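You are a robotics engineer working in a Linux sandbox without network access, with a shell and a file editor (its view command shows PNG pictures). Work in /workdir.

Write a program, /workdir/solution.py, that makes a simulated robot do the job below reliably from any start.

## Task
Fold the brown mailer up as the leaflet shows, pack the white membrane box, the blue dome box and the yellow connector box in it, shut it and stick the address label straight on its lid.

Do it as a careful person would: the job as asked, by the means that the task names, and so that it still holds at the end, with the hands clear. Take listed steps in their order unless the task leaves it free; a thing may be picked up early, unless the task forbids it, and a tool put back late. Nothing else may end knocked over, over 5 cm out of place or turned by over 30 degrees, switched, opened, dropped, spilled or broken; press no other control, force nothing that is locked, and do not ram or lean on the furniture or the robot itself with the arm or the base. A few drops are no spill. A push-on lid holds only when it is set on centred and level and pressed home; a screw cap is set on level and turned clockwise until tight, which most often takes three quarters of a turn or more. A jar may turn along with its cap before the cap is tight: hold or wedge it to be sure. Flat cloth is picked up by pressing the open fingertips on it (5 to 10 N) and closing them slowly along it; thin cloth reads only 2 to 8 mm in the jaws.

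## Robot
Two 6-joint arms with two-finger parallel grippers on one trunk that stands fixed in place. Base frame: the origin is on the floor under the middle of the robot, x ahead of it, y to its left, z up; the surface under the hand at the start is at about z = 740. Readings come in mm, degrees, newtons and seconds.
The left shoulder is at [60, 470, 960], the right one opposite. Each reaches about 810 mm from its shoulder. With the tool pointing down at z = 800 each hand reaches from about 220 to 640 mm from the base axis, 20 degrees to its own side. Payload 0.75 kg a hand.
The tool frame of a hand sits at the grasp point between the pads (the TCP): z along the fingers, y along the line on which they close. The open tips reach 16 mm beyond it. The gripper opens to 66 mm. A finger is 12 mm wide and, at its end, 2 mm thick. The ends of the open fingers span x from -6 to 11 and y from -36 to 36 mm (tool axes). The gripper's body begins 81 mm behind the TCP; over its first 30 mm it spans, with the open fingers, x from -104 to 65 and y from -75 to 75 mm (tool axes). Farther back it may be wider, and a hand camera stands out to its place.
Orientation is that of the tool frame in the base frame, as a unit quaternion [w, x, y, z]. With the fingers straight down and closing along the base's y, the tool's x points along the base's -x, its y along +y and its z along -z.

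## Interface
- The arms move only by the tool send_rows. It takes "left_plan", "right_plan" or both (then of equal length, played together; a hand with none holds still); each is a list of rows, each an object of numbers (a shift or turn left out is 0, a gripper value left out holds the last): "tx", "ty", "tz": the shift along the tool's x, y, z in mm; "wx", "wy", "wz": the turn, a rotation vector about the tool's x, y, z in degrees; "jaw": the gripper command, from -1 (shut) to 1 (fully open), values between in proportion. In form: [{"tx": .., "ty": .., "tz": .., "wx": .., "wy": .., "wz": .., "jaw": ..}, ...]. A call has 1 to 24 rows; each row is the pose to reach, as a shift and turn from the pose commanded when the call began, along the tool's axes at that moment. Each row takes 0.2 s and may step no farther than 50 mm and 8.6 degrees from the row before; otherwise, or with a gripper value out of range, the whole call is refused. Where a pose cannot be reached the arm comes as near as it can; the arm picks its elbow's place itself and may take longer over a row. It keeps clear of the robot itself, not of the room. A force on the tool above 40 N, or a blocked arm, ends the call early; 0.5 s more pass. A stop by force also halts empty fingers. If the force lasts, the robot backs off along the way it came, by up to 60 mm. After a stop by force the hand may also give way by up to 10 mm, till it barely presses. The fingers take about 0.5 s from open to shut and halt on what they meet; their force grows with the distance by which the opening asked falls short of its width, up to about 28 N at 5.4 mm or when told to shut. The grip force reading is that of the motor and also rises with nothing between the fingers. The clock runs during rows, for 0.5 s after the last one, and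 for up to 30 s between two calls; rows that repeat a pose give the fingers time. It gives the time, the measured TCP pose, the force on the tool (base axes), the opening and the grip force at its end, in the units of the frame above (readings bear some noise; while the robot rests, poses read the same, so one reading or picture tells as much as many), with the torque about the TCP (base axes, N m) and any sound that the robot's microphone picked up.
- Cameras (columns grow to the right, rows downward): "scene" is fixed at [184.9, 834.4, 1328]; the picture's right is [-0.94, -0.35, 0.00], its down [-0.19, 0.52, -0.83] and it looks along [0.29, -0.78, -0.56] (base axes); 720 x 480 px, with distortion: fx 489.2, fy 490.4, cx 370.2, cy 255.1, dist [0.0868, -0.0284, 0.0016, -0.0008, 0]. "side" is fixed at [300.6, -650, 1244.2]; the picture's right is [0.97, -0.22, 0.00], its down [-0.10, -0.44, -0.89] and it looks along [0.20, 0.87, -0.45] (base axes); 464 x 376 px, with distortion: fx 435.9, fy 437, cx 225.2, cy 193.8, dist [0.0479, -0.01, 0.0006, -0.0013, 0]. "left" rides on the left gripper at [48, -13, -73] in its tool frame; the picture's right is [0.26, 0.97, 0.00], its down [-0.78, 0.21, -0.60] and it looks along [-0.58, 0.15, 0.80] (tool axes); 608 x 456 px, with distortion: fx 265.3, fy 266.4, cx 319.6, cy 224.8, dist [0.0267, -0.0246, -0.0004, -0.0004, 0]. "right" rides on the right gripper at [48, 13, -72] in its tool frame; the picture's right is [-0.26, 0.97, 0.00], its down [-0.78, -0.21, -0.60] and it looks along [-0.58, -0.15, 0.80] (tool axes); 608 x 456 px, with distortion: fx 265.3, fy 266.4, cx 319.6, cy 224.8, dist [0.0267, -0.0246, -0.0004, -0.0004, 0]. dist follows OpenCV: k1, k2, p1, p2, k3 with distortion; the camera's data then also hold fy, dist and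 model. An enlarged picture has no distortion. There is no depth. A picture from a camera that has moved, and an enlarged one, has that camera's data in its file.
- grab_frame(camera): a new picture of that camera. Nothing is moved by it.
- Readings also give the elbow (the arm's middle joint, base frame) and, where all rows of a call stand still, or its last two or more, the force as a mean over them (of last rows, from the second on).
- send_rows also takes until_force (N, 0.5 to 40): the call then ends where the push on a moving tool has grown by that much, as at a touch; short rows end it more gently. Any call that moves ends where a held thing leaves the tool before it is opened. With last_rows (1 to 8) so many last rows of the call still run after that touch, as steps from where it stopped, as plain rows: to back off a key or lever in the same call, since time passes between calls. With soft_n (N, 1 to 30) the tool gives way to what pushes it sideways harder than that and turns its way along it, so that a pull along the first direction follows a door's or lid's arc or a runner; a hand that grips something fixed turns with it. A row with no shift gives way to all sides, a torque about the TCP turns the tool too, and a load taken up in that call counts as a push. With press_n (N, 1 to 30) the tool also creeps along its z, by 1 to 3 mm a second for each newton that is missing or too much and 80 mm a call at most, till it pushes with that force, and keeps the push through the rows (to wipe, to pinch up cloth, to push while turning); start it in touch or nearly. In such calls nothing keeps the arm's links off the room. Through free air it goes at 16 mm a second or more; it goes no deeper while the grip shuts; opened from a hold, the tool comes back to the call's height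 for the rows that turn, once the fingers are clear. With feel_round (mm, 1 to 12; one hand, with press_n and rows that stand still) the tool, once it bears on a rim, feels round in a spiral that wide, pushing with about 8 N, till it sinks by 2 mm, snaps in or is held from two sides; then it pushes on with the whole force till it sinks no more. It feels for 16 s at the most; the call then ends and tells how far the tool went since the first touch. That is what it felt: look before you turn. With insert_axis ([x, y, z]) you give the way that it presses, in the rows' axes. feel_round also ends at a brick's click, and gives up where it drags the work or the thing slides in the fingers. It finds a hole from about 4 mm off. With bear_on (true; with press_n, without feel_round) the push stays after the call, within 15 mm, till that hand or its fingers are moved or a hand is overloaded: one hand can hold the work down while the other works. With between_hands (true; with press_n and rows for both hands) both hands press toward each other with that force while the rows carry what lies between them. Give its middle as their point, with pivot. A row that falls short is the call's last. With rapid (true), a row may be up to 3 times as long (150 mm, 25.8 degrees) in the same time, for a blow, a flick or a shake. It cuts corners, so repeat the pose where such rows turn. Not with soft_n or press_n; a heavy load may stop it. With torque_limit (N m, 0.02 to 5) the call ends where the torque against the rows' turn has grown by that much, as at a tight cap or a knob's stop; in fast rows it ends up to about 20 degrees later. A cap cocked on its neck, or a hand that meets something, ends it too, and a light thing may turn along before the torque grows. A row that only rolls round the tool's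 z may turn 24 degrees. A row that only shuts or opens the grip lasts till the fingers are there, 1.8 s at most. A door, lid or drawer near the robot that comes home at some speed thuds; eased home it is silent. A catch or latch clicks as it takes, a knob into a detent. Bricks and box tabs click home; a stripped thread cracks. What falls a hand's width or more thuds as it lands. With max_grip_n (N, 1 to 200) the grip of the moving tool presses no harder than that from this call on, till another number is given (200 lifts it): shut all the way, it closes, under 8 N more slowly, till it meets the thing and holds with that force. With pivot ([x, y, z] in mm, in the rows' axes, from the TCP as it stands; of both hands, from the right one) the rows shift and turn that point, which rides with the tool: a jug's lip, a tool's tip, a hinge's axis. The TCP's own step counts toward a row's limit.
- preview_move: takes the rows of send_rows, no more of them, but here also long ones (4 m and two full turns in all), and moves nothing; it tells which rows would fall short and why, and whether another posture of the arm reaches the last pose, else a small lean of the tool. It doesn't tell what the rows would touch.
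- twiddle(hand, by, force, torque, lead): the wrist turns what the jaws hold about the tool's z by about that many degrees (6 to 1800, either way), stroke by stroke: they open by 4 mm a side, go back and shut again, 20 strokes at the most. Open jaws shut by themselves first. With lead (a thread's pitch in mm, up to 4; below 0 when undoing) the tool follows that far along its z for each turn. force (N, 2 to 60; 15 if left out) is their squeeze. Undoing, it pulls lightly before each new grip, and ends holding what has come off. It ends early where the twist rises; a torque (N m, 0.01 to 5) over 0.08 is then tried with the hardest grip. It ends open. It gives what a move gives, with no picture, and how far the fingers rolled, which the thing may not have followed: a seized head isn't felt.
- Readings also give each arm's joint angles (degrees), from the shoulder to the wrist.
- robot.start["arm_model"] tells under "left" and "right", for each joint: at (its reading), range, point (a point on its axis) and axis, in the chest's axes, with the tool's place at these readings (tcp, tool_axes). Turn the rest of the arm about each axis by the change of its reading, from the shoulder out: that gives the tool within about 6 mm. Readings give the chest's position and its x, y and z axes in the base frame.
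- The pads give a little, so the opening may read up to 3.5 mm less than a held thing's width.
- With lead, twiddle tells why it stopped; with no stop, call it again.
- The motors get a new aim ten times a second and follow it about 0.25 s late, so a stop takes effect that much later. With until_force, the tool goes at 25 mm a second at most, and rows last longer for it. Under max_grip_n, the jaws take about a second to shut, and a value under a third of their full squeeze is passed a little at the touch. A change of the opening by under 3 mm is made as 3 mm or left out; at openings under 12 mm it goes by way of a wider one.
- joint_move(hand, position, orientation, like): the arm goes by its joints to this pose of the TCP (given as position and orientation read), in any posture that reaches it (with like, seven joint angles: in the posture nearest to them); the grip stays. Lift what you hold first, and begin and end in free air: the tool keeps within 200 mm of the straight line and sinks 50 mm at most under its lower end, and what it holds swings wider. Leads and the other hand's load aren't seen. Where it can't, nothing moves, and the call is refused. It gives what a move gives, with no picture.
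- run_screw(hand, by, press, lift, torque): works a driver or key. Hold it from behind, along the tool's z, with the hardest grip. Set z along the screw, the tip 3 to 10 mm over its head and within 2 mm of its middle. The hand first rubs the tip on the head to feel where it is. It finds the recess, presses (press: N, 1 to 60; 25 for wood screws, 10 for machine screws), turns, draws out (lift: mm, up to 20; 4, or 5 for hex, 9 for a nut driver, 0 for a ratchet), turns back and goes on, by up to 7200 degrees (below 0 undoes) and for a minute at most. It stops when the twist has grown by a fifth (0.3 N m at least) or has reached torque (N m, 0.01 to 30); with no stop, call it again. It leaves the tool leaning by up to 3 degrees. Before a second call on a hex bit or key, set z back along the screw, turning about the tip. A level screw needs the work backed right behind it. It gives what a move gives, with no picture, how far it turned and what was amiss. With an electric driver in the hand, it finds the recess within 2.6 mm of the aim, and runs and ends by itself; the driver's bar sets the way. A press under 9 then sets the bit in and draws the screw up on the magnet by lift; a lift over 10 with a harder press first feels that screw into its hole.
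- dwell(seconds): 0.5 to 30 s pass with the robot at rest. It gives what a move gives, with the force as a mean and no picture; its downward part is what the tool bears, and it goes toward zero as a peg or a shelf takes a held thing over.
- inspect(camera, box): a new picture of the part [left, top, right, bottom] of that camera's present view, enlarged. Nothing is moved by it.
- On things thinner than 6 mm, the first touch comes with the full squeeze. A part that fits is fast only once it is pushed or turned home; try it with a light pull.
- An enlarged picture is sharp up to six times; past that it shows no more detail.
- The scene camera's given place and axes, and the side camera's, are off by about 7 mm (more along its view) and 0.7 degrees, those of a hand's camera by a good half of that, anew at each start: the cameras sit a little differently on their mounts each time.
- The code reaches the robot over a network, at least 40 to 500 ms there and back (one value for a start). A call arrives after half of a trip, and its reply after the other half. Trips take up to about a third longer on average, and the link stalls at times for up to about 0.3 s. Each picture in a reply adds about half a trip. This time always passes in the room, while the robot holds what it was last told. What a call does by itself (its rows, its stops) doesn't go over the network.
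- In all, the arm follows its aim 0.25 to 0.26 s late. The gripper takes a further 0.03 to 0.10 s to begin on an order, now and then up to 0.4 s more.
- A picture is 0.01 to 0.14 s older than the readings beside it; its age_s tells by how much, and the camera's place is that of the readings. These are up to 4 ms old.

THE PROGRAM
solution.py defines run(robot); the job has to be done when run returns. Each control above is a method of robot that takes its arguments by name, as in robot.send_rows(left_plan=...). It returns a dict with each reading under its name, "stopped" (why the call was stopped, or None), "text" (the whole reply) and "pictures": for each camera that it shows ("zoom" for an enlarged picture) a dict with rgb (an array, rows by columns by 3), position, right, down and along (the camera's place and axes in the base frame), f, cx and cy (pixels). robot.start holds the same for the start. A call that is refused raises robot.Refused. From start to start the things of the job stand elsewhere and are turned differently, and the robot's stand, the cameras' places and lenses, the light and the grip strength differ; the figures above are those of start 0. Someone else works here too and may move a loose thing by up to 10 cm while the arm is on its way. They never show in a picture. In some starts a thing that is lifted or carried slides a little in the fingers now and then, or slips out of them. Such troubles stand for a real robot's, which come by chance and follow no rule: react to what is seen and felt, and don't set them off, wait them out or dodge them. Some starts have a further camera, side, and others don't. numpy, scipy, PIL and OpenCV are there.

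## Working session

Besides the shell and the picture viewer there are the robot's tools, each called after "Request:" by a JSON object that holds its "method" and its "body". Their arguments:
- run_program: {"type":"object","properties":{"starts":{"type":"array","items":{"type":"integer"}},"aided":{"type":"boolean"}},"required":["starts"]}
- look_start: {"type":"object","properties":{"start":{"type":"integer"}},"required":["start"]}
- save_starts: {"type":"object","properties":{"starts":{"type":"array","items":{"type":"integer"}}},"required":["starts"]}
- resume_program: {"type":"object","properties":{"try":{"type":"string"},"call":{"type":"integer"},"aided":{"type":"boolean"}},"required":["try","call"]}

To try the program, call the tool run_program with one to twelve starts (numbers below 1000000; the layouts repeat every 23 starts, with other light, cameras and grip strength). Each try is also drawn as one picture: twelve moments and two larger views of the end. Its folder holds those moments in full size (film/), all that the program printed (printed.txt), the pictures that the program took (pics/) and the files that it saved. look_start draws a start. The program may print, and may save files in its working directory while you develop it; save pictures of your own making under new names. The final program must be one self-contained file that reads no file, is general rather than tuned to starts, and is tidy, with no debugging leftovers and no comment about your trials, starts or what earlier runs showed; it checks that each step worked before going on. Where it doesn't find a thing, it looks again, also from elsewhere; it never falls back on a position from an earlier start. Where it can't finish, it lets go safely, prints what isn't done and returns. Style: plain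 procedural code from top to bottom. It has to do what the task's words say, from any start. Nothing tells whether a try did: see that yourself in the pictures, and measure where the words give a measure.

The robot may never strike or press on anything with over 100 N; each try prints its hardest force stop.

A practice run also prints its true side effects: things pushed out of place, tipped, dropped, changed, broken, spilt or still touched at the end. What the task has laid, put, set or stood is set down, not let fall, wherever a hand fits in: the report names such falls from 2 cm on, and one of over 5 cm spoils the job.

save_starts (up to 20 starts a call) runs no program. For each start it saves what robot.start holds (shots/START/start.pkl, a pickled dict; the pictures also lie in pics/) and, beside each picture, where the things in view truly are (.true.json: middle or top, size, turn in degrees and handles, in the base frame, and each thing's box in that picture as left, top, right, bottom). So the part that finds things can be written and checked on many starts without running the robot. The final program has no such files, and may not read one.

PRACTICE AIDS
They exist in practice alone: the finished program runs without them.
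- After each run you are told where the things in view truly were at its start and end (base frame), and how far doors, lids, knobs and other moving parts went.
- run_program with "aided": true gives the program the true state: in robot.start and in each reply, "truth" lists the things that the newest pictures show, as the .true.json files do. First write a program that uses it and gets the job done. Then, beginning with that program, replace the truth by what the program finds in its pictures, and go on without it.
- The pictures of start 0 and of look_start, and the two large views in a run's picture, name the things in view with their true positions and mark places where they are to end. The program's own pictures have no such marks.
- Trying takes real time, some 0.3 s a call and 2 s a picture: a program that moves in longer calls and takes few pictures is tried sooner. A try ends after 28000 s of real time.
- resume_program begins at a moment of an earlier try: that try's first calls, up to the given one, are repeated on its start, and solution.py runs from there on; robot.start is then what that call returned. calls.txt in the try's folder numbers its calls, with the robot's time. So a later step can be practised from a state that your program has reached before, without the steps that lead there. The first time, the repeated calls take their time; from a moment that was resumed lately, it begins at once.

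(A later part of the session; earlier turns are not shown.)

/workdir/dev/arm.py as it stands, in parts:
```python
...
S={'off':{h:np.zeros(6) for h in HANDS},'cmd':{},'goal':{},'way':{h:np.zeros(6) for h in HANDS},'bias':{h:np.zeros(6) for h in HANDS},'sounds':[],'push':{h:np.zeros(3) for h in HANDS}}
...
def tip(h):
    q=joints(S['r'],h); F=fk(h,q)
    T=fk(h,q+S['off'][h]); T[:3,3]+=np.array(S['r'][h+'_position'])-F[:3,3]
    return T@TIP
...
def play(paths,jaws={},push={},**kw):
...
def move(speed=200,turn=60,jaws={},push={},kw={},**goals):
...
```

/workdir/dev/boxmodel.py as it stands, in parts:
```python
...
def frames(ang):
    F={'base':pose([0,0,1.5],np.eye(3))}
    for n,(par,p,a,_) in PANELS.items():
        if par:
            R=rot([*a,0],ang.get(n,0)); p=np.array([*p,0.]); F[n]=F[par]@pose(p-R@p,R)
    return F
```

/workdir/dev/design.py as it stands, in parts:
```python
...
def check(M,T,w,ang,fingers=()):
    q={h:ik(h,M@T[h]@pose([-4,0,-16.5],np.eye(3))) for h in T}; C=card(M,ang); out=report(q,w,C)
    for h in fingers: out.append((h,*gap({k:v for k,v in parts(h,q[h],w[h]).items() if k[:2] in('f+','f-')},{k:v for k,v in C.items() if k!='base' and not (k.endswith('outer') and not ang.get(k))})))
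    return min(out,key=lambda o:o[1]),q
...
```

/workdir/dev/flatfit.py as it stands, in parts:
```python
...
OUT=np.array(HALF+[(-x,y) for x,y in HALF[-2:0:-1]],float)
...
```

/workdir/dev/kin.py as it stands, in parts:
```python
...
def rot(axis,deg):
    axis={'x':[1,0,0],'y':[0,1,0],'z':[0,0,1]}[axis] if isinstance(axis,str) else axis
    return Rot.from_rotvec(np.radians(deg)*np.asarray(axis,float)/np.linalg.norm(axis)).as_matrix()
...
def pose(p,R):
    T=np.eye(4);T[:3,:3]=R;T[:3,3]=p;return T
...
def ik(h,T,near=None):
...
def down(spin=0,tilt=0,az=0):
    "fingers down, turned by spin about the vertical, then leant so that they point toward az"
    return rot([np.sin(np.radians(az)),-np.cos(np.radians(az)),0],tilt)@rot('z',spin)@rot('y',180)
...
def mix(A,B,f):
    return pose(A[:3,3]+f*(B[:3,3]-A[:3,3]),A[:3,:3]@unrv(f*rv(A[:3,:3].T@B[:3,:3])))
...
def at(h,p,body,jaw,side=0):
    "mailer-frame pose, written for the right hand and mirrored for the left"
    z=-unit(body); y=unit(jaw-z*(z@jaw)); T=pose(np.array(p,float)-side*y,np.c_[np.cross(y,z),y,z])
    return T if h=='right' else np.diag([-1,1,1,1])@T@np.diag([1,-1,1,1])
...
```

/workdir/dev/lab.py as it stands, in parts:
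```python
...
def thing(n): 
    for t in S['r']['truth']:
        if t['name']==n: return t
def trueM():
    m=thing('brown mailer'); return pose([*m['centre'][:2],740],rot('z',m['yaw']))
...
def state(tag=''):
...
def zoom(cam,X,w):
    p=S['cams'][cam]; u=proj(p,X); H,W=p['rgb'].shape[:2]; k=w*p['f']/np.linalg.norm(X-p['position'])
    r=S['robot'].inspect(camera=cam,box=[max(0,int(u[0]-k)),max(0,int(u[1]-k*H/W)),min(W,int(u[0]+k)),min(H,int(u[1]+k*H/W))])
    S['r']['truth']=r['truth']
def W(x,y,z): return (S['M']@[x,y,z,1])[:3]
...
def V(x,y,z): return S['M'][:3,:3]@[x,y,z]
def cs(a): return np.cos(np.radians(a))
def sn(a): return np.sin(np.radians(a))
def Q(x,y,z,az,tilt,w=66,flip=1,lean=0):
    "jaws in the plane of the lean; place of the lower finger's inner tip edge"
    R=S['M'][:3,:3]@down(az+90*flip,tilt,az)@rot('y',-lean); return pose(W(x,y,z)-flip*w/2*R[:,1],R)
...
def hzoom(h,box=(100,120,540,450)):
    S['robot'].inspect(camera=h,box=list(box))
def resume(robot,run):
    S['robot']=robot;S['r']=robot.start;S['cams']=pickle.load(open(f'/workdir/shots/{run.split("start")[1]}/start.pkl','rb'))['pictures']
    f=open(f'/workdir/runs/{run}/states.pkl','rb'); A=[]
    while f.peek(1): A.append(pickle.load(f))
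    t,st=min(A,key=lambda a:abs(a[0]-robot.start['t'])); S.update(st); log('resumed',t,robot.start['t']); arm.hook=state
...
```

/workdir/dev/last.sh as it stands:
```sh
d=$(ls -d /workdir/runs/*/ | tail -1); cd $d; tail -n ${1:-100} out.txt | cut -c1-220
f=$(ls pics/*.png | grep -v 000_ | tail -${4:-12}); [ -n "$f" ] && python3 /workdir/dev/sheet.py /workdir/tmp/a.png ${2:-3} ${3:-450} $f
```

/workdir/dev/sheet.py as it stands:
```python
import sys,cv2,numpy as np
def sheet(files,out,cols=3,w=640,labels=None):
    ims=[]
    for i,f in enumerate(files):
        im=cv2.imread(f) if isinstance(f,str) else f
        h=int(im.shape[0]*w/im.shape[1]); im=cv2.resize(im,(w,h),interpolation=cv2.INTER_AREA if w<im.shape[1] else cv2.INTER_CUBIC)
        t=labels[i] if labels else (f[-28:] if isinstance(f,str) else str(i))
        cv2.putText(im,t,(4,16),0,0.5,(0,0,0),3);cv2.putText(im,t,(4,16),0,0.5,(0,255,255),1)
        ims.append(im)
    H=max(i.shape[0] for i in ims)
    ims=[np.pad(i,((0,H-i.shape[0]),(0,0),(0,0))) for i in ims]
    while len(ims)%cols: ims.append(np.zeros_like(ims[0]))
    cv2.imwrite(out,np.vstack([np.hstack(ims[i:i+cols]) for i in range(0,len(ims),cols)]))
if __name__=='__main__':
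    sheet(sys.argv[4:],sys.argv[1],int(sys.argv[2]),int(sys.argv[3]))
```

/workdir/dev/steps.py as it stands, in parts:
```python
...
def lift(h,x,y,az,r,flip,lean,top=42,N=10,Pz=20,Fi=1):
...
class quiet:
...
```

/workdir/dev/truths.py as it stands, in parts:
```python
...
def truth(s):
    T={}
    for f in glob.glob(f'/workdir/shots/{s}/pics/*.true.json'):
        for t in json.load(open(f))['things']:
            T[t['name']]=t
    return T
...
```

View /workdir/start0/pics/000_scene.png

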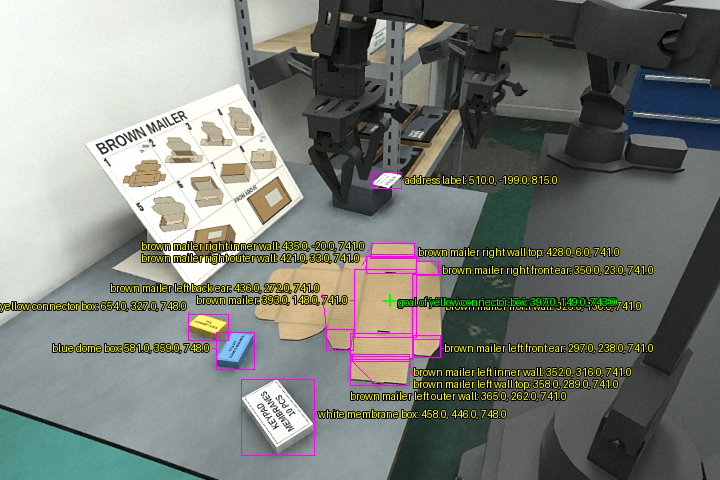

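View /workdir/runs/003_start0/pics/001_zoom.png

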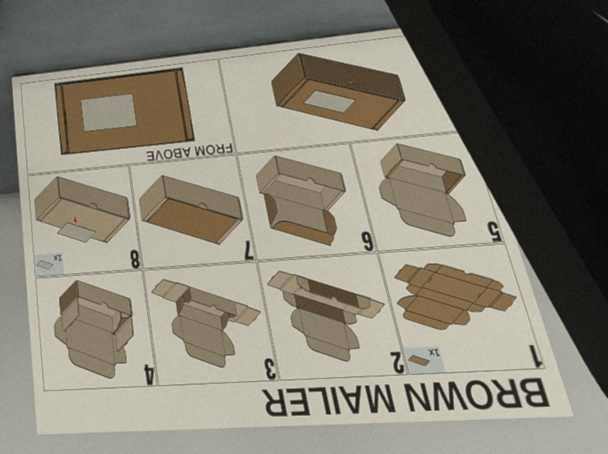

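```bash
cd /workdir; cat shots/12/*scene*.true.json 2>/dev/null | python3 -c "
import json,sys
d=json.load(sys.stdin)
for t in (d if isinstance(d,list) else d.get('things',d)): print(t)
" | cut -c1-330; ls shots/12; cat dev/util.py dev/truths.py dev/flatfit.py
```

```text
pics
start.pkl
import json,cv2,numpy as np
np.set_printoptions(suppress=True,precision=1,linewidth=200)
def loadpic(f):
    p={k:(np.array(v,float) if isinstance(v,list) else v) for k,v in json.load(open(f[:-4]+'.json')).items()}
    p['rgb']=cv2.imread(f)[:,:,::-1].copy(); return p
def proj(p,X):
    d=np.asarray(X,float)-p['position']; z=d@p['along']; x=d@p['right']/z; y=d@p['down']/z
    if 'dist' in p:
        k1,k2,p1,p2,k3=p['dist']; r2=x*x+y*y; g=1+k1*r2+k2*r2*r2
        x,y=x*g+2*p1*x*y+p2*(r2+2*x*x), y*g+p1*(r2+2*y*y)+2*p2*x*y
    return np.stack([p['cx']+p['f']*x,p['cy']+p.get('fy',p['f'])*y],-1)
def ortho(p,c,yaw,xr,yr,s):
    a=np.radians(yaw); xs=np.arange(xr[0],xr[1],1/s); ys=np.arange(yr[1],yr[0],-1/s)
    X,Y=np.meshgrid(xs,ys); P=np.stack([c[0]+X*np.cos(a)-Y*np.sin(a),c[1]+X*np.sin(a)+Y*np.cos(a),0*X+c[2]],-1)
    u=proj(p,P).astype(np.float32)
    d=P-p['position']; bad=(d@p['along'])<0.45*np.linalg.norm(d,axis=-1); u[bad]=-10
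    return cv2.remap(p['rgb'],u[...,0],u[...,1],cv2.INTER_CUBIC)[:,:,::-1].copy()
import json,glob,pickle
def truth(s):
    T={}
    for f in glob.glob(f'/workdir/shots/{s}/pics/*.true.json'):
        for t in json.load(open(f))['things']:
            T[t['name']]=t
    return T
if __name__=='__main__':
  for s in range(40):
    T=truth(s)
    d=pickle.load(open(f'/workdir/shots/{s}/start.pkl','rb'))
    print(s,' | '.join(f"{n[:6]} {[int(x) for x in T[n]['centre']]} {[int(x) for x in T[n]['size']]} {T[n]['yaw']:.0f}" if n in T else n+' --' for n in ['brown mailer','white membrane box','blue dome box','yellow connector box','address label']))
  for s in range(40):
    d=pickle.load(open(f'/workdir/shots/{s}/start.pkl','rb'))
    print(s,d['left_position'],d['right_position'],d['chest position'],d['pictures']['scene']['position'],d['pictures']['scene']['f'],d['pictures']['scene']['rgb'].shape,d['pictures'].get('side',{}).get('position'),d['pictures']['left']['f'])
  A={}
  for s in range(40):
    for n,t in truth(s).items(): A.setdefault(n,[]).append(s)
  for n in A: print(n,len(A[n]))
  for n,t in truth(0).items(): print(t)
from util import *
from kin import *
from scipy.optimize import least_squares
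from scipy.ndimage import map_coordinates
HALF=[(0,232.6),(57,232.6),(64,231),(72,225),(76,217),(77,211),(77,191),(82,191),(82,183.5),(121,169.5),(121,139.5),(113,126),(103,112),(94,104),(88,101),(82,100),(82,97.5),(89.8,97.5),(89.8,95),(108.5,94),(133.5,78.5),(133.5,55.5),(130,51),(142,49.7),(142,45.7),(195,42.7),(195,10),(198,8),(198,-8),(195,-10),(195,-42.7),(142,-45.7),(142,-49.7),(130,-51),(133.5,-55.5),(133.5,-79.5),(108.5,-94.5),(89.8,-95.5),(89.8,-97.5),(11,-97.5),(8,-90),(0,-86.5)]
OUT=np.array(HALF+[(-x,y) for x,y in HALF[-2:0:-1]],float)
def samples(step=6):
    P=[];N=[]
    for a,b in zip(OUT,np.roll(OUT,-1,0)):
        L=np.linalg.norm(b-a)
        if L<7: continue
        n=max(1,int((L-4)/step)); t=(b-a)/L
        for s in 2+(np.arange(n)+.5)/n*(L-4): P.append([*(a+s*t),1.0]);N.append([-t[1],t[0],0])
    for sx in (-1,1):
        for y in (-6,0,6):
            P+= [[sx*84,y,1],[sx*88.4,y,1]];N+=[[sx,0,0],[-sx,0,0]]
    return np.array(P),np.array(N)
def campose(p): return pose(p['position'],Rot.from_matrix(np.c_[p['right'],p['down'],p['along']]).as_matrix())
def withpose(p,T): return {**p,'position':T[:3,3],'right':T[:3,0],'down':T[:3,1],'along':T[:3,2]}
def brown(rgb):
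    f=cv2.GaussianBlur(rgb.astype(np.float32),(0,0),0.8); s=f.sum(2)+30
    return (f[...,0]-f[...,2])/s-2*np.maximum(0,(2*f[...,1]-f[...,0]-f[...,2])/s-0.08), f.max(2)
def fit(p,M,T0=None,ranges=(45,30,20,12,6,4,3)):
    P,N=samples(); P=P@M[:3,:3].T+M[:3,3]; N=N@M[:3,:3].T
    B,V=brown(p['rgb']); dark=cv2.dilate(cv2.morphologyEx((V<55).astype(np.uint8),cv2.MORPH_OPEN,np.ones((5,5))),np.ones((5,5))).astype(np.float32)
    T0=campose(p) if T0 is None else T0; x=np.zeros(6)
    cam=lambda x: withpose(p,T0@pose(x[:3],unrv(x[3:])))
    for r in ranges:
        c=cam(x); u=proj(c,P); t=proj(c,P+np.cross(N,[0,0,1]))-u; n=np.c_[-t[:,1],t[:,0]]; n/=np.linalg.norm(n,axis=1)[:,None]; n*=np.sign(((proj(c,P+N)-u)*n).sum(1))[:,None]
        s=np.arange(-r-2,r+2.1,.5); g=u[:,None]+s[None,:,None]*n[:,None]
        b=map_coordinates(B,[g[...,1],g[...,0]],order=1,cval=np.nan); d=map_coordinates(dark,[g[...,1],g[...,0]],order=1,cval=1)
        b[d>0.2]=np.nan
        e=np.nan_to_num(b[:,:-6]-b[:,6:],nan=0); k=e.argmax(1); dd=P-c['position']; ok=(e.max(1)>0.07)&(dd@c['along']>0.5*np.linalg.norm(dd,axis=1))
        w=np.maximum(e-0.6*e.max(1)[:,None],0)*(abs(np.arange(e.shape[1])[None]-k[:,None])<8); off=(w*s[3:-3]).sum(1)/(w.sum(1)+1e-9)
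        tg=u+off[:,None]*n
        f=lambda x: np.r_[((proj(cam(x),P[ok])-tg[ok])*n[ok]).sum(1),x[:3]/15*r/6,x[3:]/6*r/6]
        res=least_squares(f,x,loss='cauchy',f_scale=r/5); x=res.x
    return campose(cam(x)),ok.sum(),np.median(abs(res.fun[:-6])) if ok.any() else 99,cam(x)
def draw(p,M):
    im=p['rgb'][:,:,::-1].copy(); P,N=samples(4); P=P@M[:3,:3].T+M[:3,3]
    for u in proj(p,P):
        if abs(u).max()<2000: cv2.circle(im,(int(u[0]*16),int(u[1]*16)),14,(0,0,255),-1,cv2.LINE_AA,4)
    return imTraceback (most recent call last):
  File "<string>", line 3, in <module>
    d=json.load(sys.stdin)
    return loads(fp.read(),
        cls=cls, object_hook=object_hook,
        parse_float=parse_float, parse_int=parse_int,
        parse_constant=parse_constant, object_pairs_hook=object_pairs_hook, **kw)
    return _default_decoder.decode(s)
           ~~~~~~~~~~~~~~~~~~~~~~~^^^
    obj, end = self.raw_decode(s, idx=_w(s, 0).end())
               ~~~~~~~~~~~~~~~^^^^^^^^^^^^^^^^^^^^^^^
    raise JSONDecodeError("Expecting value", s, err.value) from None
json.decoder.JSONDecodeError: Expecting value: line 1 column 1 (char 0)
```

```bash
cd /workdir; ls runs/021_start12; tail -n 32 runs/021_start12/out.txt | cut -c1-200; python3 - <<'E'
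import sys; sys.path.insert(0,'dev')
import truths
for n,t in truths.truth(12).items(): print(str(t)[:300])
E
```

```text
calls.txt
film
film.png
out.txt
pics
printed.txt
solution.py
states.pkl
11  r100,70,1 e-0,3,0 w66/0 F19 393,11,742,-92,0 riw=20 rwt=1
11  r103,67,1 e3,1,0 w56/8 F13 391,8,741,-92,0 riw=20 rwt=1
11  r103,39,3 e3,-4,-8 w35/0 F26 392,8,742,-93,0 liw=20 riw=20 rwt=1
11  r102,33,4 e2,2,-2 w66/0 F-2 390,9,741,-93,0 liw=20 riw=20 rwt=1
11  r101,69,81 e1,2,1 w66/0 F1 390,9,742,-93,0 liw=20 riw=20 rwt=1
12  r52,-68,12 e2,0,-0 w66/0 F2  liw=20 riw=20 rwt=1
12  r51,-69,3 e1,-1,1 w66/0 F8  liw=20 riw=20 rwt=1
12  r51,-69,2 e1,-0,0 w66/0 F25 390,9,741,-93,0 liw=20 riw=20 rwt=1
12  r51,-71,2 e1,-4,-0 w60/8 F29 386,10,741,-93,0 liw=20 riw=20 rwt=1
12  r50,-40,4 e-0,5,-10 w33/0 F22  fw=2 liw=20 riw=20 rwt=1
12  r51,-31,5 e1,1,-3 w66/0 F-3 387,11,742,-93,0 fw=2 liw=20 riw=20 rwt=1
12  r50,-69,80 e-0,-1,-2 w66/0 F-1  fw=2 liw=20 lwt=1 riw=20 rwt=1
12  r51,-67,12 e1,1,-0 w66/0 F2  fw=2 liw=20 riw=20 rwt=1
12  r51,-68,3 e1,1,0 w66/0 F8  fw=2 liw=20 riw=20 rwt=1
12  r52,-67,2 e2,1,0 w65/0 F23 386,10,741,-93,0 fw=2 liw=20 riw=20 rwt=1
12  r52,-69,2 e2,-2,-0 w61/8 F29 383,11,741,-93,0 fw=2 liw=20 riw=20 rwt=1
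12  r49,-37,4 e-2,6,-8 w39/0 F21 387,13,741,-94,0 fw=14 liw=20 low=1 riw=20 rwt=1
12  r51,-31,6 e1,1,-2 w66/0 F-2 387,13,742,-94,0 fw=14 liw=20 low=1 riw=20 rwt=1
12  r50,-69,81 e-0,-1,-1 w66/0 F-1  fw=14 liw=20 riw=20 rwt=1
12  r49,-70,11 e-1,-1,-1 w66/0 F1  fw=14 liw=20 low=1 riw=20 rwt=1
12  r51,-69,3 e1,-1,0 w66/0 F12  fw=14 liw=20 low=1 riw=20 rwt=1
12  r52,-69,2 e2,-1,-0 w66/0 F28 387,12,741,-94,0 fw=14 liw=20 low=1 riw=20 rwt=1
12  r52,-70,2 e2,-3,-0 w60/8 F25 383,13,741,-94,0 fw=14 liw=20 riw=20 rwt=1
12  r47,-38,5 e-2,1,-4 w50/8 F27 388,15,741,-95,0 fw=66 liw=20 low=1 riw=20 rwt=1
12  r51,-31,6 e1,2,-2 w66/0 F-3 391,15,742,-96,0 fw=30 liw=20 low=1 riw=20 rwt=1
12  r49,-71,80 e-1,-2,-1 w66/0 F-1  fw=30 liw=20 riw=20 rwt=1
16  r51,-107,5 e1,-3,-2 w66/0 F2  fw=30 liw=20 low=1 riw=20 rwt=1
17  r50,-61,15 e-0,-1,-3 w66/0 F-2 406,15,746,-95,1 fw=30 liw=20 low=1 riw=20 rwt=1
18  r52,-57,18 e2,5,2 w4/20 F4 424,11,742,-95,0 fw=24 liw=20 low=1 riw=20 row=1 rwt=1
19  r50,-60,18 e0,-3,-1 w4/20 F0 424,10,742,-97,0 fw=23 liw=20 riw=20 rwt=1
19  r54,-47,16 e4,1,-6 w0/16 F0 437,11,742,-93,0 fw=22 liw=20 riw=20 rwt=1 stopped: stopped in row 4 (right hand): the held thing left the tool; the commanded pose is now the stopped in row 4 (right h
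EXC  RuntimeError('stop')
{'name': 'brown mailer', 'centre': [395.0, 18.0, 741.0], 'size': [186.0, 97.0, 3.0], 'yaw': -88.0, 'tilt': 0, 'foot_top_z': [740.0, 743.0], 'box': [-15, -80, 183, 75]}
{'name': 'white membrane box', 'centre': [310.0, 208.0, 748.0], 'size': [100.0, 56.0, 16.0], 'yaw': -102.0, 'tilt': 0, 'foot_top_z': [740.0, 756.0], 'box': [220, -84, 336, 18]}
{'name': 'brown mailer inside', 'top': [399.0, 18.0, 743.0], 'size': [142.0, 70.0], 'yaw': -88.0}
{'name': 'blue dome box', 'centre': [494.0, 276.0, 748.0], 'size': [62.0, 36.0, 16.0], 'yaw': -14.0, 'tilt': 0, 'foot_top_z': [740.0, 756.0], 'box': [276, 121, 319, 174]}
{'name': 'yellow connector box', 'centre': [623.0, 177.0, 748.0], 'size': [56.0, 30.0, 16.0], 'yaw': -95.0, 'tilt': 0, 'foot_top_z': [740.0, 756.0], 'box': [196, 191, 238, 220]}
{'name': 'address label', 'centre': [299.0, -358.0, 815.0], 'size': [76.0, 44.0, 0.0], 'yaw': -80.0, 'tilt': 0, 'foot_top_z': [815.0, 816.0]}
{'name': 'brown mailer right front ear', 'centre': [328.0, -95.0, 741.0], 'handles': [[333.0, -111.0, 741.0]], 'moves': 'turns', 'axis': [-1.0, -0.04, 0.0], 'pivot': [325.0, -75.0, 741.0], 'now': -0.0, 'shut_open': [90.0, 0.0]}
{'name': 'brown mailer right outer wall', 'centre': [400.0, -100.0, 741.0], 'moves': 'turns', 'axis': [-1.0, -0.04, 0.0], 'pivot': [399.0, -75.0, 741.0], 'now': -0.0, 'shut_open': [90.0, 0.0], 'box': [-32, -50, 37, 43]}
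{'name': 'brown mailer right wall top', 'centre': [401.0, -128.0, 741.0], 'moves': 'turns', 'axis': [-1.0, -0.04, 0.0], 'pivot': [401.0, -124.0, 741.0], 'now': 0.0, 'shut_open': [90.0, 0.0], 'box': [-27, -28, 13, 31]}
{'name': 'brown mailer right inner wall', 'centre': [402.0, -155.0, 741.0], 'handles': [[403.0, -171.0, 741.0]], 'moves': 'turns', 'axis': [-1.0, -0.04, 0.0], 'pivot': [401.0, -131.0, 741.0], 'now': 0.0, 'shut_open': [90.0, 0.0], 'box': [-27, -22, 9, 30]}
{'name': 'brown mailer front wall', 'centre': [322.0, 15.0, 741.0], 'moves': 'turns', 'axis': [-0.04, 1.0, 0.0], 'pivot': [347.0, 16.0, 741.0], 'now': 0.0, 'shut_open': [90.0, 0.0], 'box': [65, -80, 178, -30]}
{'name': 'brown mailer right back ear', 'centre': [471.0, -90.0, 741.0], 'handles': [[468.0, -106.0, 741.0]], 'moves': 'turns', 'axis': [-1.0, -0.04, 0.0], 'pivot': [472.0, -69.0, 741.0], 'now': 0.0, 'shut_open': [90.0, 0.0], 'box': [-21, 14, 30, 73]}
{'name': 'brown mailer back wall', 'centre': [468.0, 21.0, 741.0], 'moves': 'turns', 'axis': [0.04, -1.0, 0.0], 'pivot': [444.0, 20.0, 741.0], 'now': -0.0, 'shut_open': [90.0, 0.0], 'box': [8, 13, 178, 110]}
{'name': 'brown mailer left inner wall', 'centre': [388.0, 191.0, 741.0], 'handles': [[387.0, 207.0, 741.0]], 'moves': 'turns', 'axis': [1.0, 0.04, 0.0], 'pivot': [389.0, 167.0, 741.0], 'now': 0.0, 'shut_open': [90.0, 0.0], 'box': [225, -19, 277, 86]}
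{'name': 'brown mailer left wall top', 'centre': [389.0, 164.0, 741.0], 'moves': 'turns', 'axis': [1.0, 0.04, 0.0], 'pivot': [389.0, 160.0, 741.0], 'now': 0.0, 'shut_open': [90.0, 0.0], 'box': [221, -21, 232, 77]}
{'name': 'brown mailer right lid wing', 'centre': [544.0, -76.0, 741.0], 'handles': [[555.0, -90.0, 741.0]], 'moves': 'turns', 'axis': [-1.0, -0.04, 0.0], 'pivot': [541.0, -58.0, 741.0], 'now': 0.0, 'shut_open': [90.0, 0.0], 'box': [6, 69, 50, 138]}
```

```bash
cd /workdir/dev
cat > d2.py <<'E'
from design import *
def grip(h,panel,ang,x,y,d,flip,off=0): return frames(ang)[panel]@at(h,(x,y,off),(cs(d),sn(d),0),(0,0,flip))
if __name__=='__main__':
 for X0 in (362,):
  M=pose([X0,0,740],rot('z',-90))
  for lam in (-15,0,10):
    for flip in (1,-1):
        print('front',X0,lam,flip)
        for a in (45,70,100,132):
            o,q=check(M,{'right':grip('right','front',{'front':a},50,-74,-90+lam,flip)},{'right':20},{'front':a}); print('   ',a,'%.0f'%o[1],o[2],o[3][:12],q['right'])
  for d in (0,20):
    for flip in (1,-1):
        print('wing',d,flip)
        for a,w in ((0,45),(20,30),(45,10),(70,0),(100,0),(132,0)):
            A={'front':92,'back':a,'right wing':w}
            o,q=check(M,{'right':grip('right','right wing',A,97,152,d,flip)},{'right':20},A); print('   ',a,'%.0f'%o[1],o[2],o[3][:12],q['right'])
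E
python3 d2.py; python3 -c "
import pickle
d=pickle.load(open('/workdir/shots/12/start.pkl','rb'))
print([j['range'] for j in d['arm_model']['right']['joints']] if 'joints' in d['arm_model']['right'] else d['arm_model']['right'])"
```

```text
front 362 -15 1
    45 1 rail platform [  80.   48.   86.  -51.   68. -155.]
    70 -0 joint [ 70.  45.   [ 70.  45.  79. -26.  66. 175.]
    100 31 joint [ 58.  54.   [ 58.  54.  58.   0.  86. 147.]
    132 -25 joint [ 49.  83.   [ 49.  83.  11.  23. 125. 140.]
front 362 -15 -1
    45 1 rail platform [ 80.  50.  83. -51.  69.  24.]
    70 26 rail platform [ 70.  46.  76. -26.  67.  -5.]
    100 28 joint [ 59.  56.   [ 59.  56.  55.   0.  87. -33.]
    132 -26 joint [ 50.  83.   [ 50.  83.  11.  23. 124. -40.]
front 362 0 1
    45 2 rail platform [  79.   41.  102.  -65.   50. -142.]
    70 -3 joint [ 68.  36.   [ 68.  36.  95. -27.  44. 177.]
    100 51 joint [ 55.  44.   [ 55.  44.  76.   9.  65. 140.]
    132 2 joint [ 45.  69.   [ 45.  69.  38.  29. 103. 134.]
front 362 0 -1
    45 1 rail platform [ 79.  41. 100. -64.  51.  37.]
    70 26 rail platform [ 68.  37.  93. -27.  45.  -4.]
    100 49 joint [ 55.  46.   [ 55.  46.  74.   9.  66. -39.]
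    132 -3 joint [ 46.  72.   [ 46.  72.  33.  30. 105. -44.]
front 362 10 1
    45 1 rail platform [  77.   37.  111.  -81.   40. -127.]
    70 -5 joint [ 66.  32. 1 [ 66.  32. 105. -29.  29. 178.]
    100 58 rail right front  [ 52.  40.  86.  18.  53. 132.]
    132 18 joint [ 43.  61.   [ 43.  61.  55.  35.  90. 128.]
front 362 10 -1
    45 0 rail platform [ 78.  38. 109. -80.  41.  51.]
    70 25 rail platform [ 66.  33. 103. -28.  30.  -3.]
    100 53 cam front [ 53.  41.  84.  17.  54. -47.]
    132 15 joint [ 43.  63.   [ 43.  63.  52.  35.  91. -51.]
wing 0 1
    0 22 rail table [ 26.  53.  76.  61.  47. -16.]
    20 19 rail table [ 24.  48.  93.  98.  46. -67.]
    45 24 rail table [  22.   51.   97.  112.   69. -106.]
    70 38 cam right top [  22.   51.  100.  109.   79. -132.]
    100 9 joint [  25.   46. [  25.   46.  113.  114.   81. -170.]
    132 13 cam right inner [ 29.  48. 121. 119.  85. 147.]
wing 0 -1
    0 22 rail table [ 27.  52.  78.  62.  46. 163.]
    20 15 rail table [ 25.  47.  95.  99.  46. 111.]
    45 -7 d405 table [ 22.  52.  98. 112.  69.  73.]
    70 -20 d405 table [ 22.  52. 100. 110.  80.  47.]
    100 -17 d405 table [ 25.  47. 112. 114.  81.   9.]
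    132 -20 d405 table [ 29.  49. 119. 118.  85. -32.]
wing 20 1
    0 -0 joint [24. 70. 41. [24. 70. 41. 50. 78.  0.]
    20 29 joint [ 22.  55.   [ 22.  55.  71.  66.  63. -38.]
    45 39 joint [ 21.  50.   [ 21.  50.  84.  83.  66. -82.]
    70 52 rail right wing [  23.   43.   96.   89.   66. -115.]
    100 29 joint [  28.   33. [  28.   33.  117.  108.   57. -160.]
    132 27 cam right inner [ 37.  36. 132. 138.  66. 145.]
wing 20 -1
    0 -7 joint [ 24.  67.   [ 24.  67.  47.  50.  77. 178.]
    20 28 rail table [ 23.  54.  73.  67.  62. 140.]
    45 32 d405 table [21. 50. 85. 84. 66. 96.]
    70 30 d405 table [22. 44. 96. 89. 66. 64.]
    100 35 d405 table [ 28.  34. 117. 108.  58.  18.]
    132 15 d405 table [ 36.  37. 131. 137.  67. -35.]
{'at': [53.69, 24.48, 0.0, 65.82, 0.05, 90.73, 53.38], 'range': [[-175.0, 175.0], [-104.0, 70.0], [0.0, 0.0], [2.0, 178.0], [-175.0, 175.0], [-105.0, 126.0], [-175.0, 175.0]], 'point': [[60.0, -470.0, -48.1], [60.0, -470.0, 0.0], [60.0, -470.0, 0.0], [165.7, -326.2, 248.4], [284.1, -165.0, 247.4], [343.3, -84.4, 246.8], [342.1, -85.9, 142.1]], 'axis': [[0.0, 0.0, 1.0], [-0.8058, 0.5921, 0.0], [0.0, 0.0, 0.0], [-0.8058, 0.5921, 0.0], [0.5921, 0.8058, -0.0051], [-0.8058, 0.5921, 0.0009], [-0.0112, -0.0138, -0.9998]], 'slides': [False, False, False, False, False, False, False], 'tcp': [341.2, -87.2, 47.1], 'tool_axes': [[-0.9999, -0.0046, 0.0105], [-0.0047, 0.9999, -0.0137], [-0.0104, -0.0138, -0.9999]]}
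```

```bash
cd /workdir; grep -h -o "commanded pose is now[^\"]\{0,200\}" -r runs/*/calls.txt runs/*/printed.txt runs/*/out.txt | sort | uniq -c | sort -rn | head -5 | cut -c1-300; tail -3 runs/021_start12/calls.txt | cut -c1-400
cd dev; cat > d3.py <<'E'
from d2 import *
for X0,Y0,yaw in ((355,-20,-105),(355,0,-120)):
  M=pose([X0,Y0,740],rot('z',yaw))
  for d in (20,):
        print('wing',X0,Y0,yaw,d)
        for a,w in ((0,45),(20,30),(45,10),(70,0),(90,0),(132,0)):
            A={'front':92,'back':a,'right wing':w}; T={'right':grip('right','right wing',A,97,150,d,-1)}
            if a<100: T['left']=at('left',(0,5,4),(.9,-.1,1),(1,0,0))
            o,q=check(M,T,{'right':20,'left':0},A,['left'] if a<100 else []); print('   ',a,'%.0f'%o[1],o[0],o[2],o[3][:12],*q.values())
E
python3 d3.py
```

```text
      1 commanded pose is now the stopped in row 4 (right hand): the held thing left the tool; the commanded pose is now the measured one
      1 commanded pose is now the measured one stops so far: 1, the hardest at 43 N stopped in row 3 (left hand): the force on the tool passed its limit at 43 N (the readings are from after the stop); the commanded pose is now th
64 83.0 s send_rows
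65 84.3 s send_rows
66 86.1 s send_rows
wing 355 -20 -105 20
    0 13 left rail left outer [ 20.  49.  87.  62.  57. 165.] [ 47.  47.  88.  68.  34. 155.]
    20 13 left rail left outer [ 20.  41. 103.  86.  50. 123.] [ 47.  47.  88.  68.  34. 155.]
    45 13 left rail left outer [ 19.  39. 113. 103.  59.  78.] [ 47.  47.  88.  68.  34. 155.]
    70 5 left cam lid [ 22.  34. 120. 110.  60.  46.] [ 47.  47.  88.  68.  34. 155.]
    90 -7 left cam lid [ 29.  29. 131. 126.  57.  18.] [ 47.  47.  88.  68.  34. 155.]
    132 13 right d405 table [ 49.  36. 142. 168.  73. -43.]
wing 355 0 -120 20
    0 13 left rail left outer [ 23.  40. 108.  83.  43. 154.] [ 44.  50.  82.  58.  48. 150.]
    20 13 left rail left outer [ 26.  34. 121. 117.  41. 106.] [ 44.  50.  82.  58.  48. 150.]
    45 13 left rail left outer [ 27.  34. 129. 134.  57.  61.] [ 44.  50.  82.  58.  48. 150.]
    70 5 left cam lid [ 33.  30. 134. 142.  58.  32.] [ 44.  50.  82.  58.  48. 150.]
    90 -7 left cam lid [ 45.  26. 139. 163.  56.   5.] [ 44.  50.  82.  58.  48. 150.]
    132 -10 right wrist platform [  70.   36.  138. -155.   70.  -46.]
```

```bash
cd /workdir/dev; cat >> steps.py <<'E'
from boxmodel import frames
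def G(h,panel,ang,x,y,d,flip=-1,off=0,M=None):
    return (S['M'] if M is None else M)@frames(ang)[panel]@at(h,(x,y,off),(cs(d),sn(d),0),(0,0,flip))
def A(h,p,body,jaw,side=0): return S['M']@at(h,p,body,jaw,side)
def up(T,z): return pose([0,0,z],np.eye(3))@T
def back(T,d): return T@pose([0,0,-d],np.eye(3))
def press(h,T,H=14,w=0):
    with quiet():
        move(**{h:[up(T,70),up(T,8)]},jaws={h:w},kw={'max_grip_n':200})
        move(**{h:T},speed=20); S['goal'][h]=tip(h)
    move(**{h:tip(h)},push={h:[0,0,-H]})
def look(w=200,z=30):
    for c in ('scene','side'):
        if c in S['cams']: zoom(c,W(0,20,z),w)
    state('look')
E
cat > ../solution.py <<'E'
import sys
sys.path.insert(0,'/workdir/dev')
from steps import *
@safe
def run(robot):
    resume(robot,'021_start12'); h='right'
    F=lambda a,off=0,M=None:G(h,'front',{'front':a},50,-75,-80,off=off,M=M)
    T=F(45,-10); away=pose(V(0,-28,0),np.eye(3))@T
    move(right=[up(away,50),away],jaws={h:26},kw={'max_grip_n':200})
    move(right=T,speed=50); hzoom(h)
    play({h:[F(45,-10),F(45,-8),F(45,-4),F(45,0),F(45,0)]},jaws={h:0}); hzoom(h)
    M0=S['M']; M1=pose([360,-15,740],rot('z',-105))
    for part in ((55,65,75),(90,100,110),(120,130)):
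        move(right=[F(a,0,mix(M0,M1,min(1,(a-45)/55))) for a in part],turn=40)
    S['M']=M1; look()
    move(right=F(95),turn=40)
    move(right=F(95),jaws={h:30}); move(right=back(F(95),70))
    look(); S['M']=trueM()
    lift(h,82,155,0,39,1,0,top=45)
E
python3 - <<'E'
from d2 import *
import lab
from lab import *
S['M']=pose([360,-15,740],rot('z',-105))
for flip in (1,-1):
  for lean in (-15,0,15):
    print(flip,lean,[ik('right',Q(68,155,2,0,t,55,flip,lean)@UNTIP).round() for t in (-3,20,45)])
E
```

```text
1 -15 [array([32.0, 59.0, 54.0, 13.0, 76.0, 42.0]), array([ 37.0,  80.0,  11.0,   0.0, 114.0,  55.0]), array([ 41.0,  83.0,  11.0, -13.0, 131.0,  58.0])]
1 0 [array([36.0, 50.0, 70.0,  2.0, 57.0, 50.0]), array([ 41.0,  70.0,  30.0, -11.0,  97.0,  57.0]), array([ 45.0,  83.0,  11.0, -25.0, 124.0,  53.0])]
1 15 [array([ 41.0,  45.0,  82.0, -16.0,  43.0,  67.0]), array([ 46.0,  59.0,  53.0, -23.0,  79.0,  65.0]), array([ 50.0,  83.0,  11.0, -36.0, 117.0,  51.0])]
-1 -15 [array([  42.0,   45.0,   83.0,  -16.0,   43.0, -112.0]), array([  47.0,   58.0,   55.0,  -23.0,   78.0, -114.0]), array([  50.0,   83.0,   11.0,  -36.0,  117.0, -129.0])]
-1 0 [array([  37.0,   49.0,   72.0,    2.0,   57.0, -129.0]), array([  42.0,   68.0,   35.0,  -11.0,   94.0, -122.0]), array([  46.0,   83.0,   11.0,  -25.0,  125.0, -126.0])]
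-1 15 [array([  32.0,   57.0,   57.0,   13.0,   75.0, -138.0]), array([  38.0,   80.0,   11.0,    0.0,  114.0, -125.0]), array([  42.0,   83.0,   11.0,  -12.0,  131.0, -121.0])]
```

```bash
cd /workdir/dev; python3 - <<'E'
import truths,numpy as np,cv2
from kin import *
from flatfit import OUT
ims=[]
for s in range(23):
    T=truths.truth(s); T2=truths.truth(s+23) if s+23<40 else {}
    im=np.full((270,400,3),255,np.uint8); px=lambda P:np.c_[220-P[:,1]/2.8,(860-P[:,0])/2.8].astype(np.int32)
    for k,TT in enumerate((T,T2)):
      for n,c in (('brown mailer',(40,90,160)),('white membrane box',(90,90,90)),('blue dome box',(255,0,0)),('yellow connector box',(0,190,220)),('address label',(0,0,255))):
        if n not in TT: continue
        t=TT[n]; R=rot('z',t['yaw'])[:2,:2]; q=np.array([[-1,-1],[1,-1],[1,1],[-1,1]])*.5
        P=OUT if n[1]=='r' else q*t['size'][:2]
        cv2.polylines(im,[px(P@R.T+t['centre'][:2])],True,c,1)
        if n[0]=='a': cv2.polylines(im,[px((q*120+[0,60])@R.T+t['centre'][:2])],True,(0,0,0),1)
    cv2.polylines(im,[px(OUT@rot('z',-90)[:2,:2].T+[360,30])],True,(150,230,150),1)
    cv2.polylines(im,[px(np.array([[170,-600],[170,600]]))],False,(0,0,0),2)
    cv2.putText(im,str(s),(5,20),0,.7,(0,0,0),2); cv2.rectangle(im,(0,0),(399,269),(0,0,0)); ims.append(im)
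ims.append(ims[0]*0)
cv2.imwrite('../tmp/a.png',np.vstack([np.hstack(ims[i:i+4]) for i in range(0,24,4)]))
E
```

```text
(no output)
```

View /workdir/tmp/a.png

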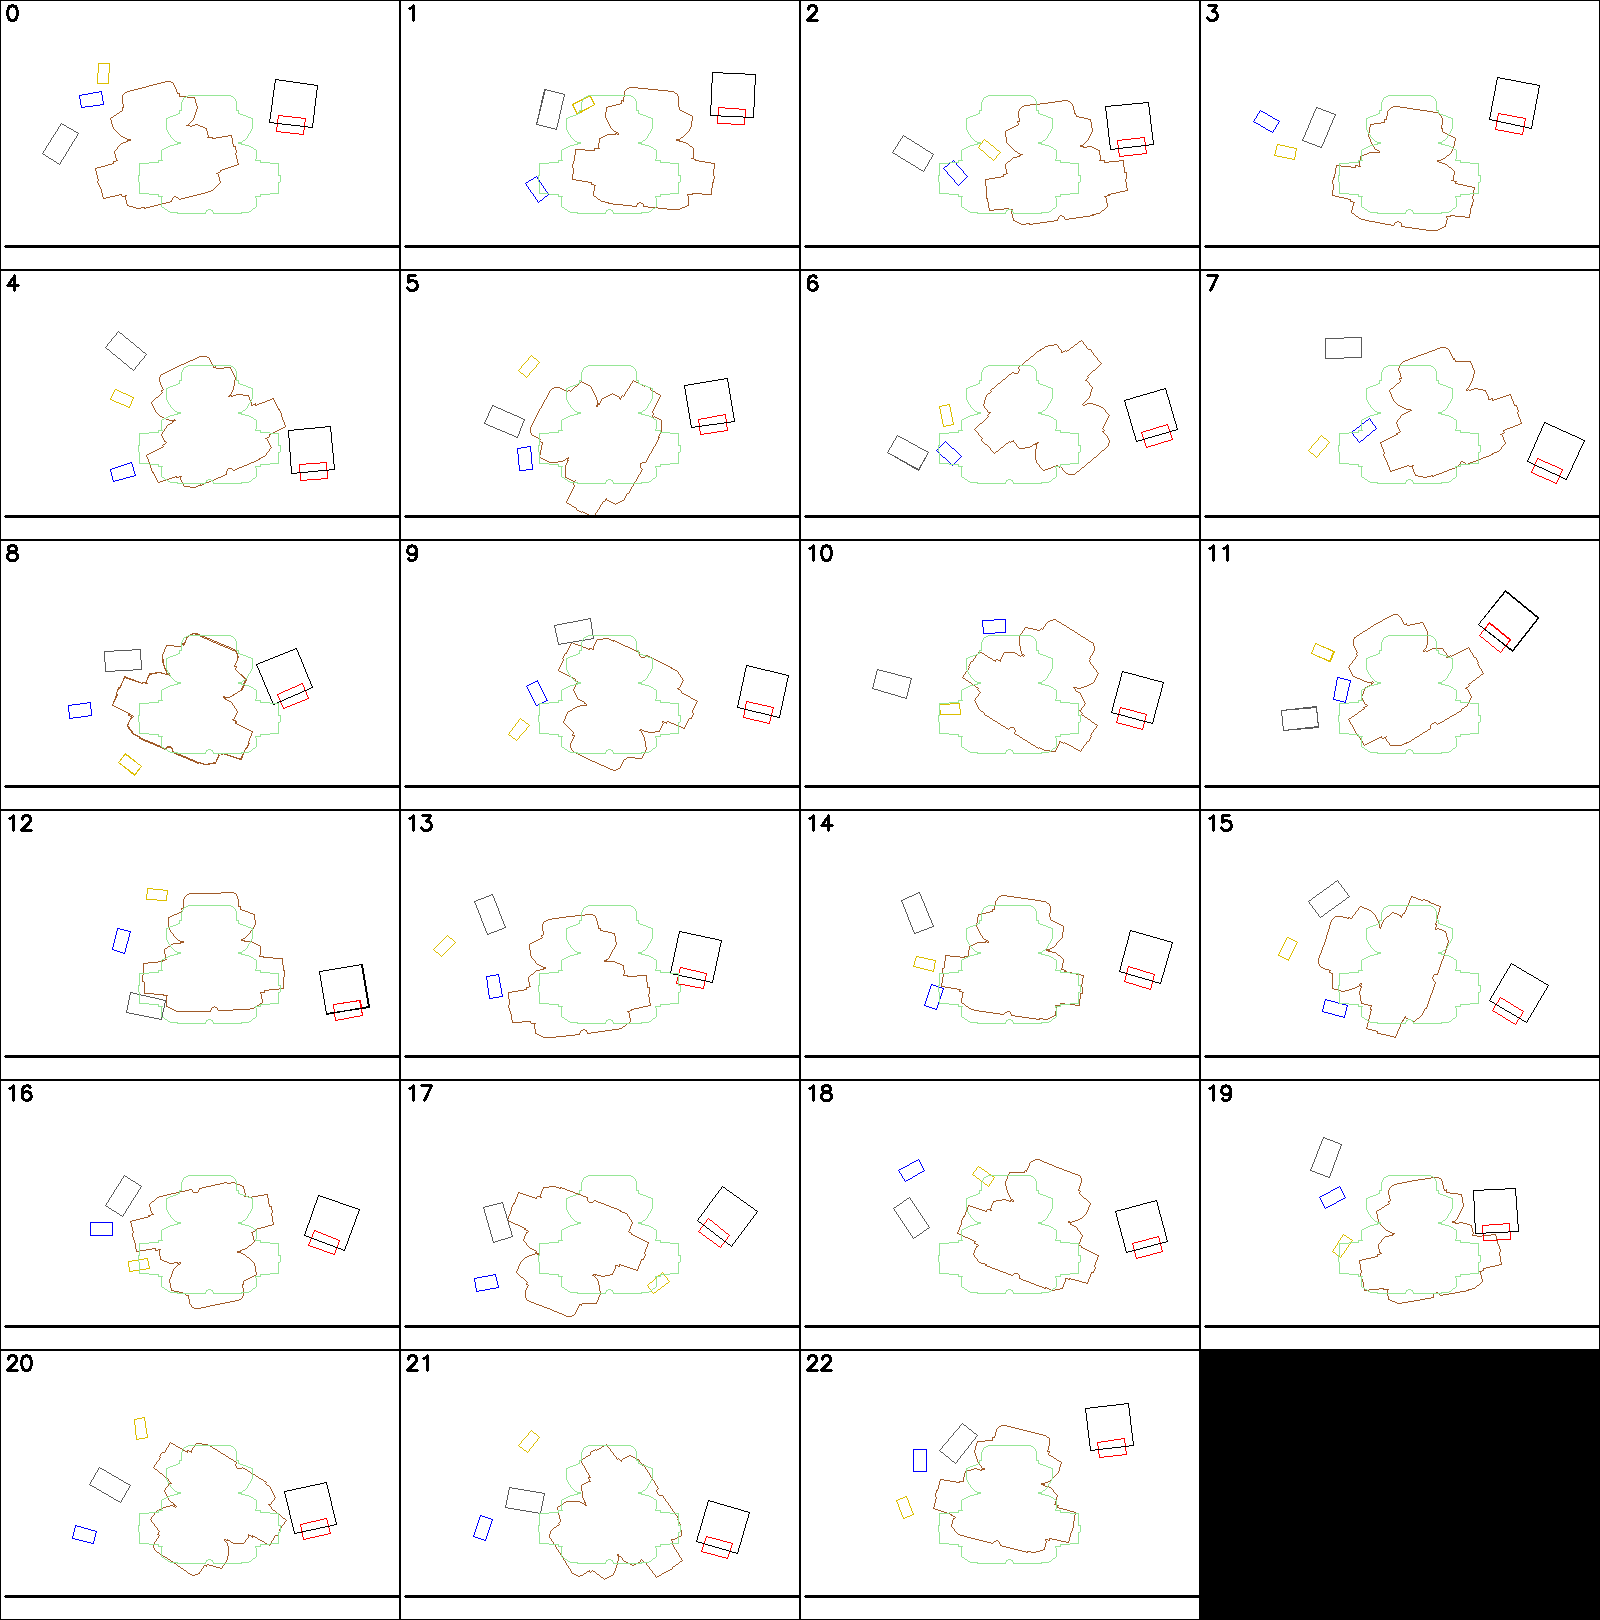

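```bash
cd /workdir/dev; cat >> steps.py <<'E'
def shift(name,x,y,yaw,h='left'):
    t=thing(name); c=t['centre']; s=(t['yaw']+90)%180-90; T=pose([c[0],c[1],744],down(s)); U=pose([x,y,744.5],down(yaw))
    with quiet():
        move(**{h:[up(T,70),up(T,25)]},jaws={h:66},kw={'max_grip_n':15}); move(**{h:T},speed=50)
    play({h:[T]*5},jaws={h:t['size'][1]-12})
    move(**{h:[up(T,50),up(U,50),up(U,10),U]},speed=150)
    with quiet():
        play({h:[U]*2},jaws={h:66}); move(**{h:up(U,90)})
E
cat > ../solution.py <<'E'
import sys
sys.path.insert(0,'/workdir/dev')
from steps import *
@safe
def run(robot):
    resume(robot,'021_start12'); h='right'
    shift('white membrane box',330,420,0)
    F=lambda a,off=0,M=None:G(h,'front',{'front':a},50,-75,-80,off=off,M=M)
    T=F(45,-10); away=pose(V(0,-28,0),np.eye(3))@T
    move(right=[up(away,50),away],jaws={h:26},kw={'max_grip_n':200})
    move(right=T,speed=50); hzoom(h)
    play({h:[F(45,-10),F(45,-8),F(45,-4),F(45,0),F(45,0)]},jaws={h:0}); hzoom(h)
    M0=S['M']; M1=pose([360,20,740],rot('z',-80))
    for part in ((55,65,75),(90,100,110),(120,130)):
        move(right=[F(a,0,mix(M0,pose([345,0,740],rot('z',-90)),min(1,(a-45)/65))) for a in part],turn=40)
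    S['M']=M1; look()
    move(right=F(95),turn=40)
    move(right=F(65),turn=40)
    look()
E
```

```text
(no output)
```

Request:
{"method": "resume_program", "body": {"try": "021_start12", "call": 60, "aided": true}}

```text
start 12: the program ran to its end; ended at 90 s after 7 calls; force stops 0; side effects: none; picture: runs/025_start12/film.png
truly, at the start (base frame, mm): brown mailer middle [395.0, 18.0, 741.0], turned -88.0 degrees; white membrane box middle [310.0, 208.0, 748.0], turned -102.0 degrees; brown mailer inside top [399.0, 18.0, 743.0], turned -88.0 degrees; blue dome box middle [494.0, 276.0, 748.0], turned -14.0 degrees; yellow connector box middle [623.0, 177.0, 748.0], turned -95.0 degrees; address label middle [299.0, -358.0, 815.0], turned -80.0 degrees; brown mailer right front ear middle [328.0, -95.0, 741.0], turned to -0.0 degrees (shut 90.0, open 0.0); brown mailer right outer wall middle [400.0, -100.0, 741.0], turned to -0.0 degrees (shut 90.0, open 0.0); brown mailer right wall top middle [401.0, -128.0, 741.0], turned to 0.0 degrees (shut 90.0, open 0.0); brown mailer right inner wall middle [402.0, -155.0, 741.0], turned to 0.0 degrees (shut 90.0, open 0.0); brown mailer front wall middle [322.0, 15.0, 741.0], turned to 0.0 degrees (shut 90.0, open 0.0); brown mailer right back ear middle [471.0, -90.0, 741.0], turned to 0.0 degrees (shut 90.0, open 0.0); brown mailer back wall middle [468.0, 21.0, 741.0], turned to -0.0 degrees (shut 90.0, open 0.0); brown mailer left inner wall middle [388.0, 191.0, 741.0], turned to 0.0 degrees (shut 90.0, open 0.0); brown mailer left wall top middle [389.0, 164.0, 741.0], turned to 0.0 degrees (shut 90.0, open 0.0); brown mailer right lid wing middle [544.0, -76.0, 741.0],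 turned to 0.0 degrees (shut 90.0, open 0.0)
truly, at the end (base frame, mm): brown mailer middle [391.0, 15.0, 742.0], turned -96.0 degrees; white membrane box middle [329.0, 422.0, 748.0], turned -180.0 degrees; brown mailer inside top [395.0, 15.0, 743.0], turned -96.0 degrees; blue dome box middle [494.0, 276.0, 748.0], turned -14.0 degrees; yellow connector box middle [623.0, 177.0, 748.0], turned -95.0 degrees; address label middle [299.0, -358.0, 815.0], turned -80.0 degrees; brown mailer front wall middle [322.0, 22.0, 753.0], turned to 29.6 degrees (shut 90.0, open 0.0); brown mailer right front ear middle [312.0, -88.0, 753.0], turned to 0.4 degrees (shut 90.0, open 0.0); brown mailer right outer wall middle [380.0, -102.0, 742.0], turned to 0.2 degrees (shut 90.0, open 0.0); brown mailer right wall top middle [377.0, -130.0, 742.0], turned to 0.9 degrees (shut 90.0, open 0.0); brown mailer right inner wall middle [374.0, -155.0, 750.0], turned to 20.1 degrees (shut 90.0, open 0.0); brown mailer left front ear middle [334.0, 132.0, 753.0], turned to 1.4 degrees (shut 90.0, open 0.0); eight keycap middle [424.0, 556.0, 753.0], turned -90.0 degrees; brown mailer right back ear middle [452.0, -102.0, 742.0], turned to 0.5 degrees (shut 90.0, open 0.0); brown mailer back wall middle [464.0, 8.0, 742.0], turned to 0.1 degrees (shut 90.0, open 0.0); delete keycap middle [460.0, 556.0, 753.0], turned -90.0 degrees
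truly, parts that move: brown mailer right front ear turns from 90 (shut) to 0 (open) degrees: -0 at the start, -0 to 0.4 on the way, 0.4 at the end; brown mailer right outer wall turns from 90 (shut) to 0 (open) degrees: -0 at the start, -0 to 0.2 on the way, 0.2 at the end; brown mailer right wall top turns from 90 (shut) to 0 (open) degrees: 0 at the start, 0 to 0.9 on the way, 0.9 at the end; brown mailer right inner wall turns from 90 (shut) to 0 (open) degrees: 0 at the start, 0 to 20.1 on the way, 20.1 at the end; brown mailer front wall turns from 90 (shut) to 0 (open) degrees: 0 at the start, 0 to 29.6 on the way, 29.6 at the end; brown mailer right back ear turns from 90 (shut) to 0 (open) degrees: 0 at the start, 0 to 0.5 on the way, 0.5 at the end; brown mailer back wall turns from 90 (shut) to 0 (open) degrees: -0 at the start, -0 to 0.1 on the way, 0.1 at the end; brown mailer left inner wall turns from 90 (shut) to 0 (open) degrees: 0 at the start, 0 to 19.5 on the way, 19.5 at the end
```

```bash
bash /workdir/dev/last.sh
```

```text
resumed 78.2 78.2
7  l-190,-92,3 e-1,-1,-1 w55/13 F0  fw=30 liw=20 riw=20
7  l-403,-89,4 e-1,-4,-1 w55/13 F1  lfe=1
10  r49,-107,59 e-1,8,56 w33/0 F7   right hand out of reach, approached as far as the arm can: row 5 (row 5: the arm would meet the robot's body; short by 20.0 mm and 7.0 degrees)
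EXC  RuntimeError('stop')ls: cannot access 'pics/*.png': No such file or directory
```

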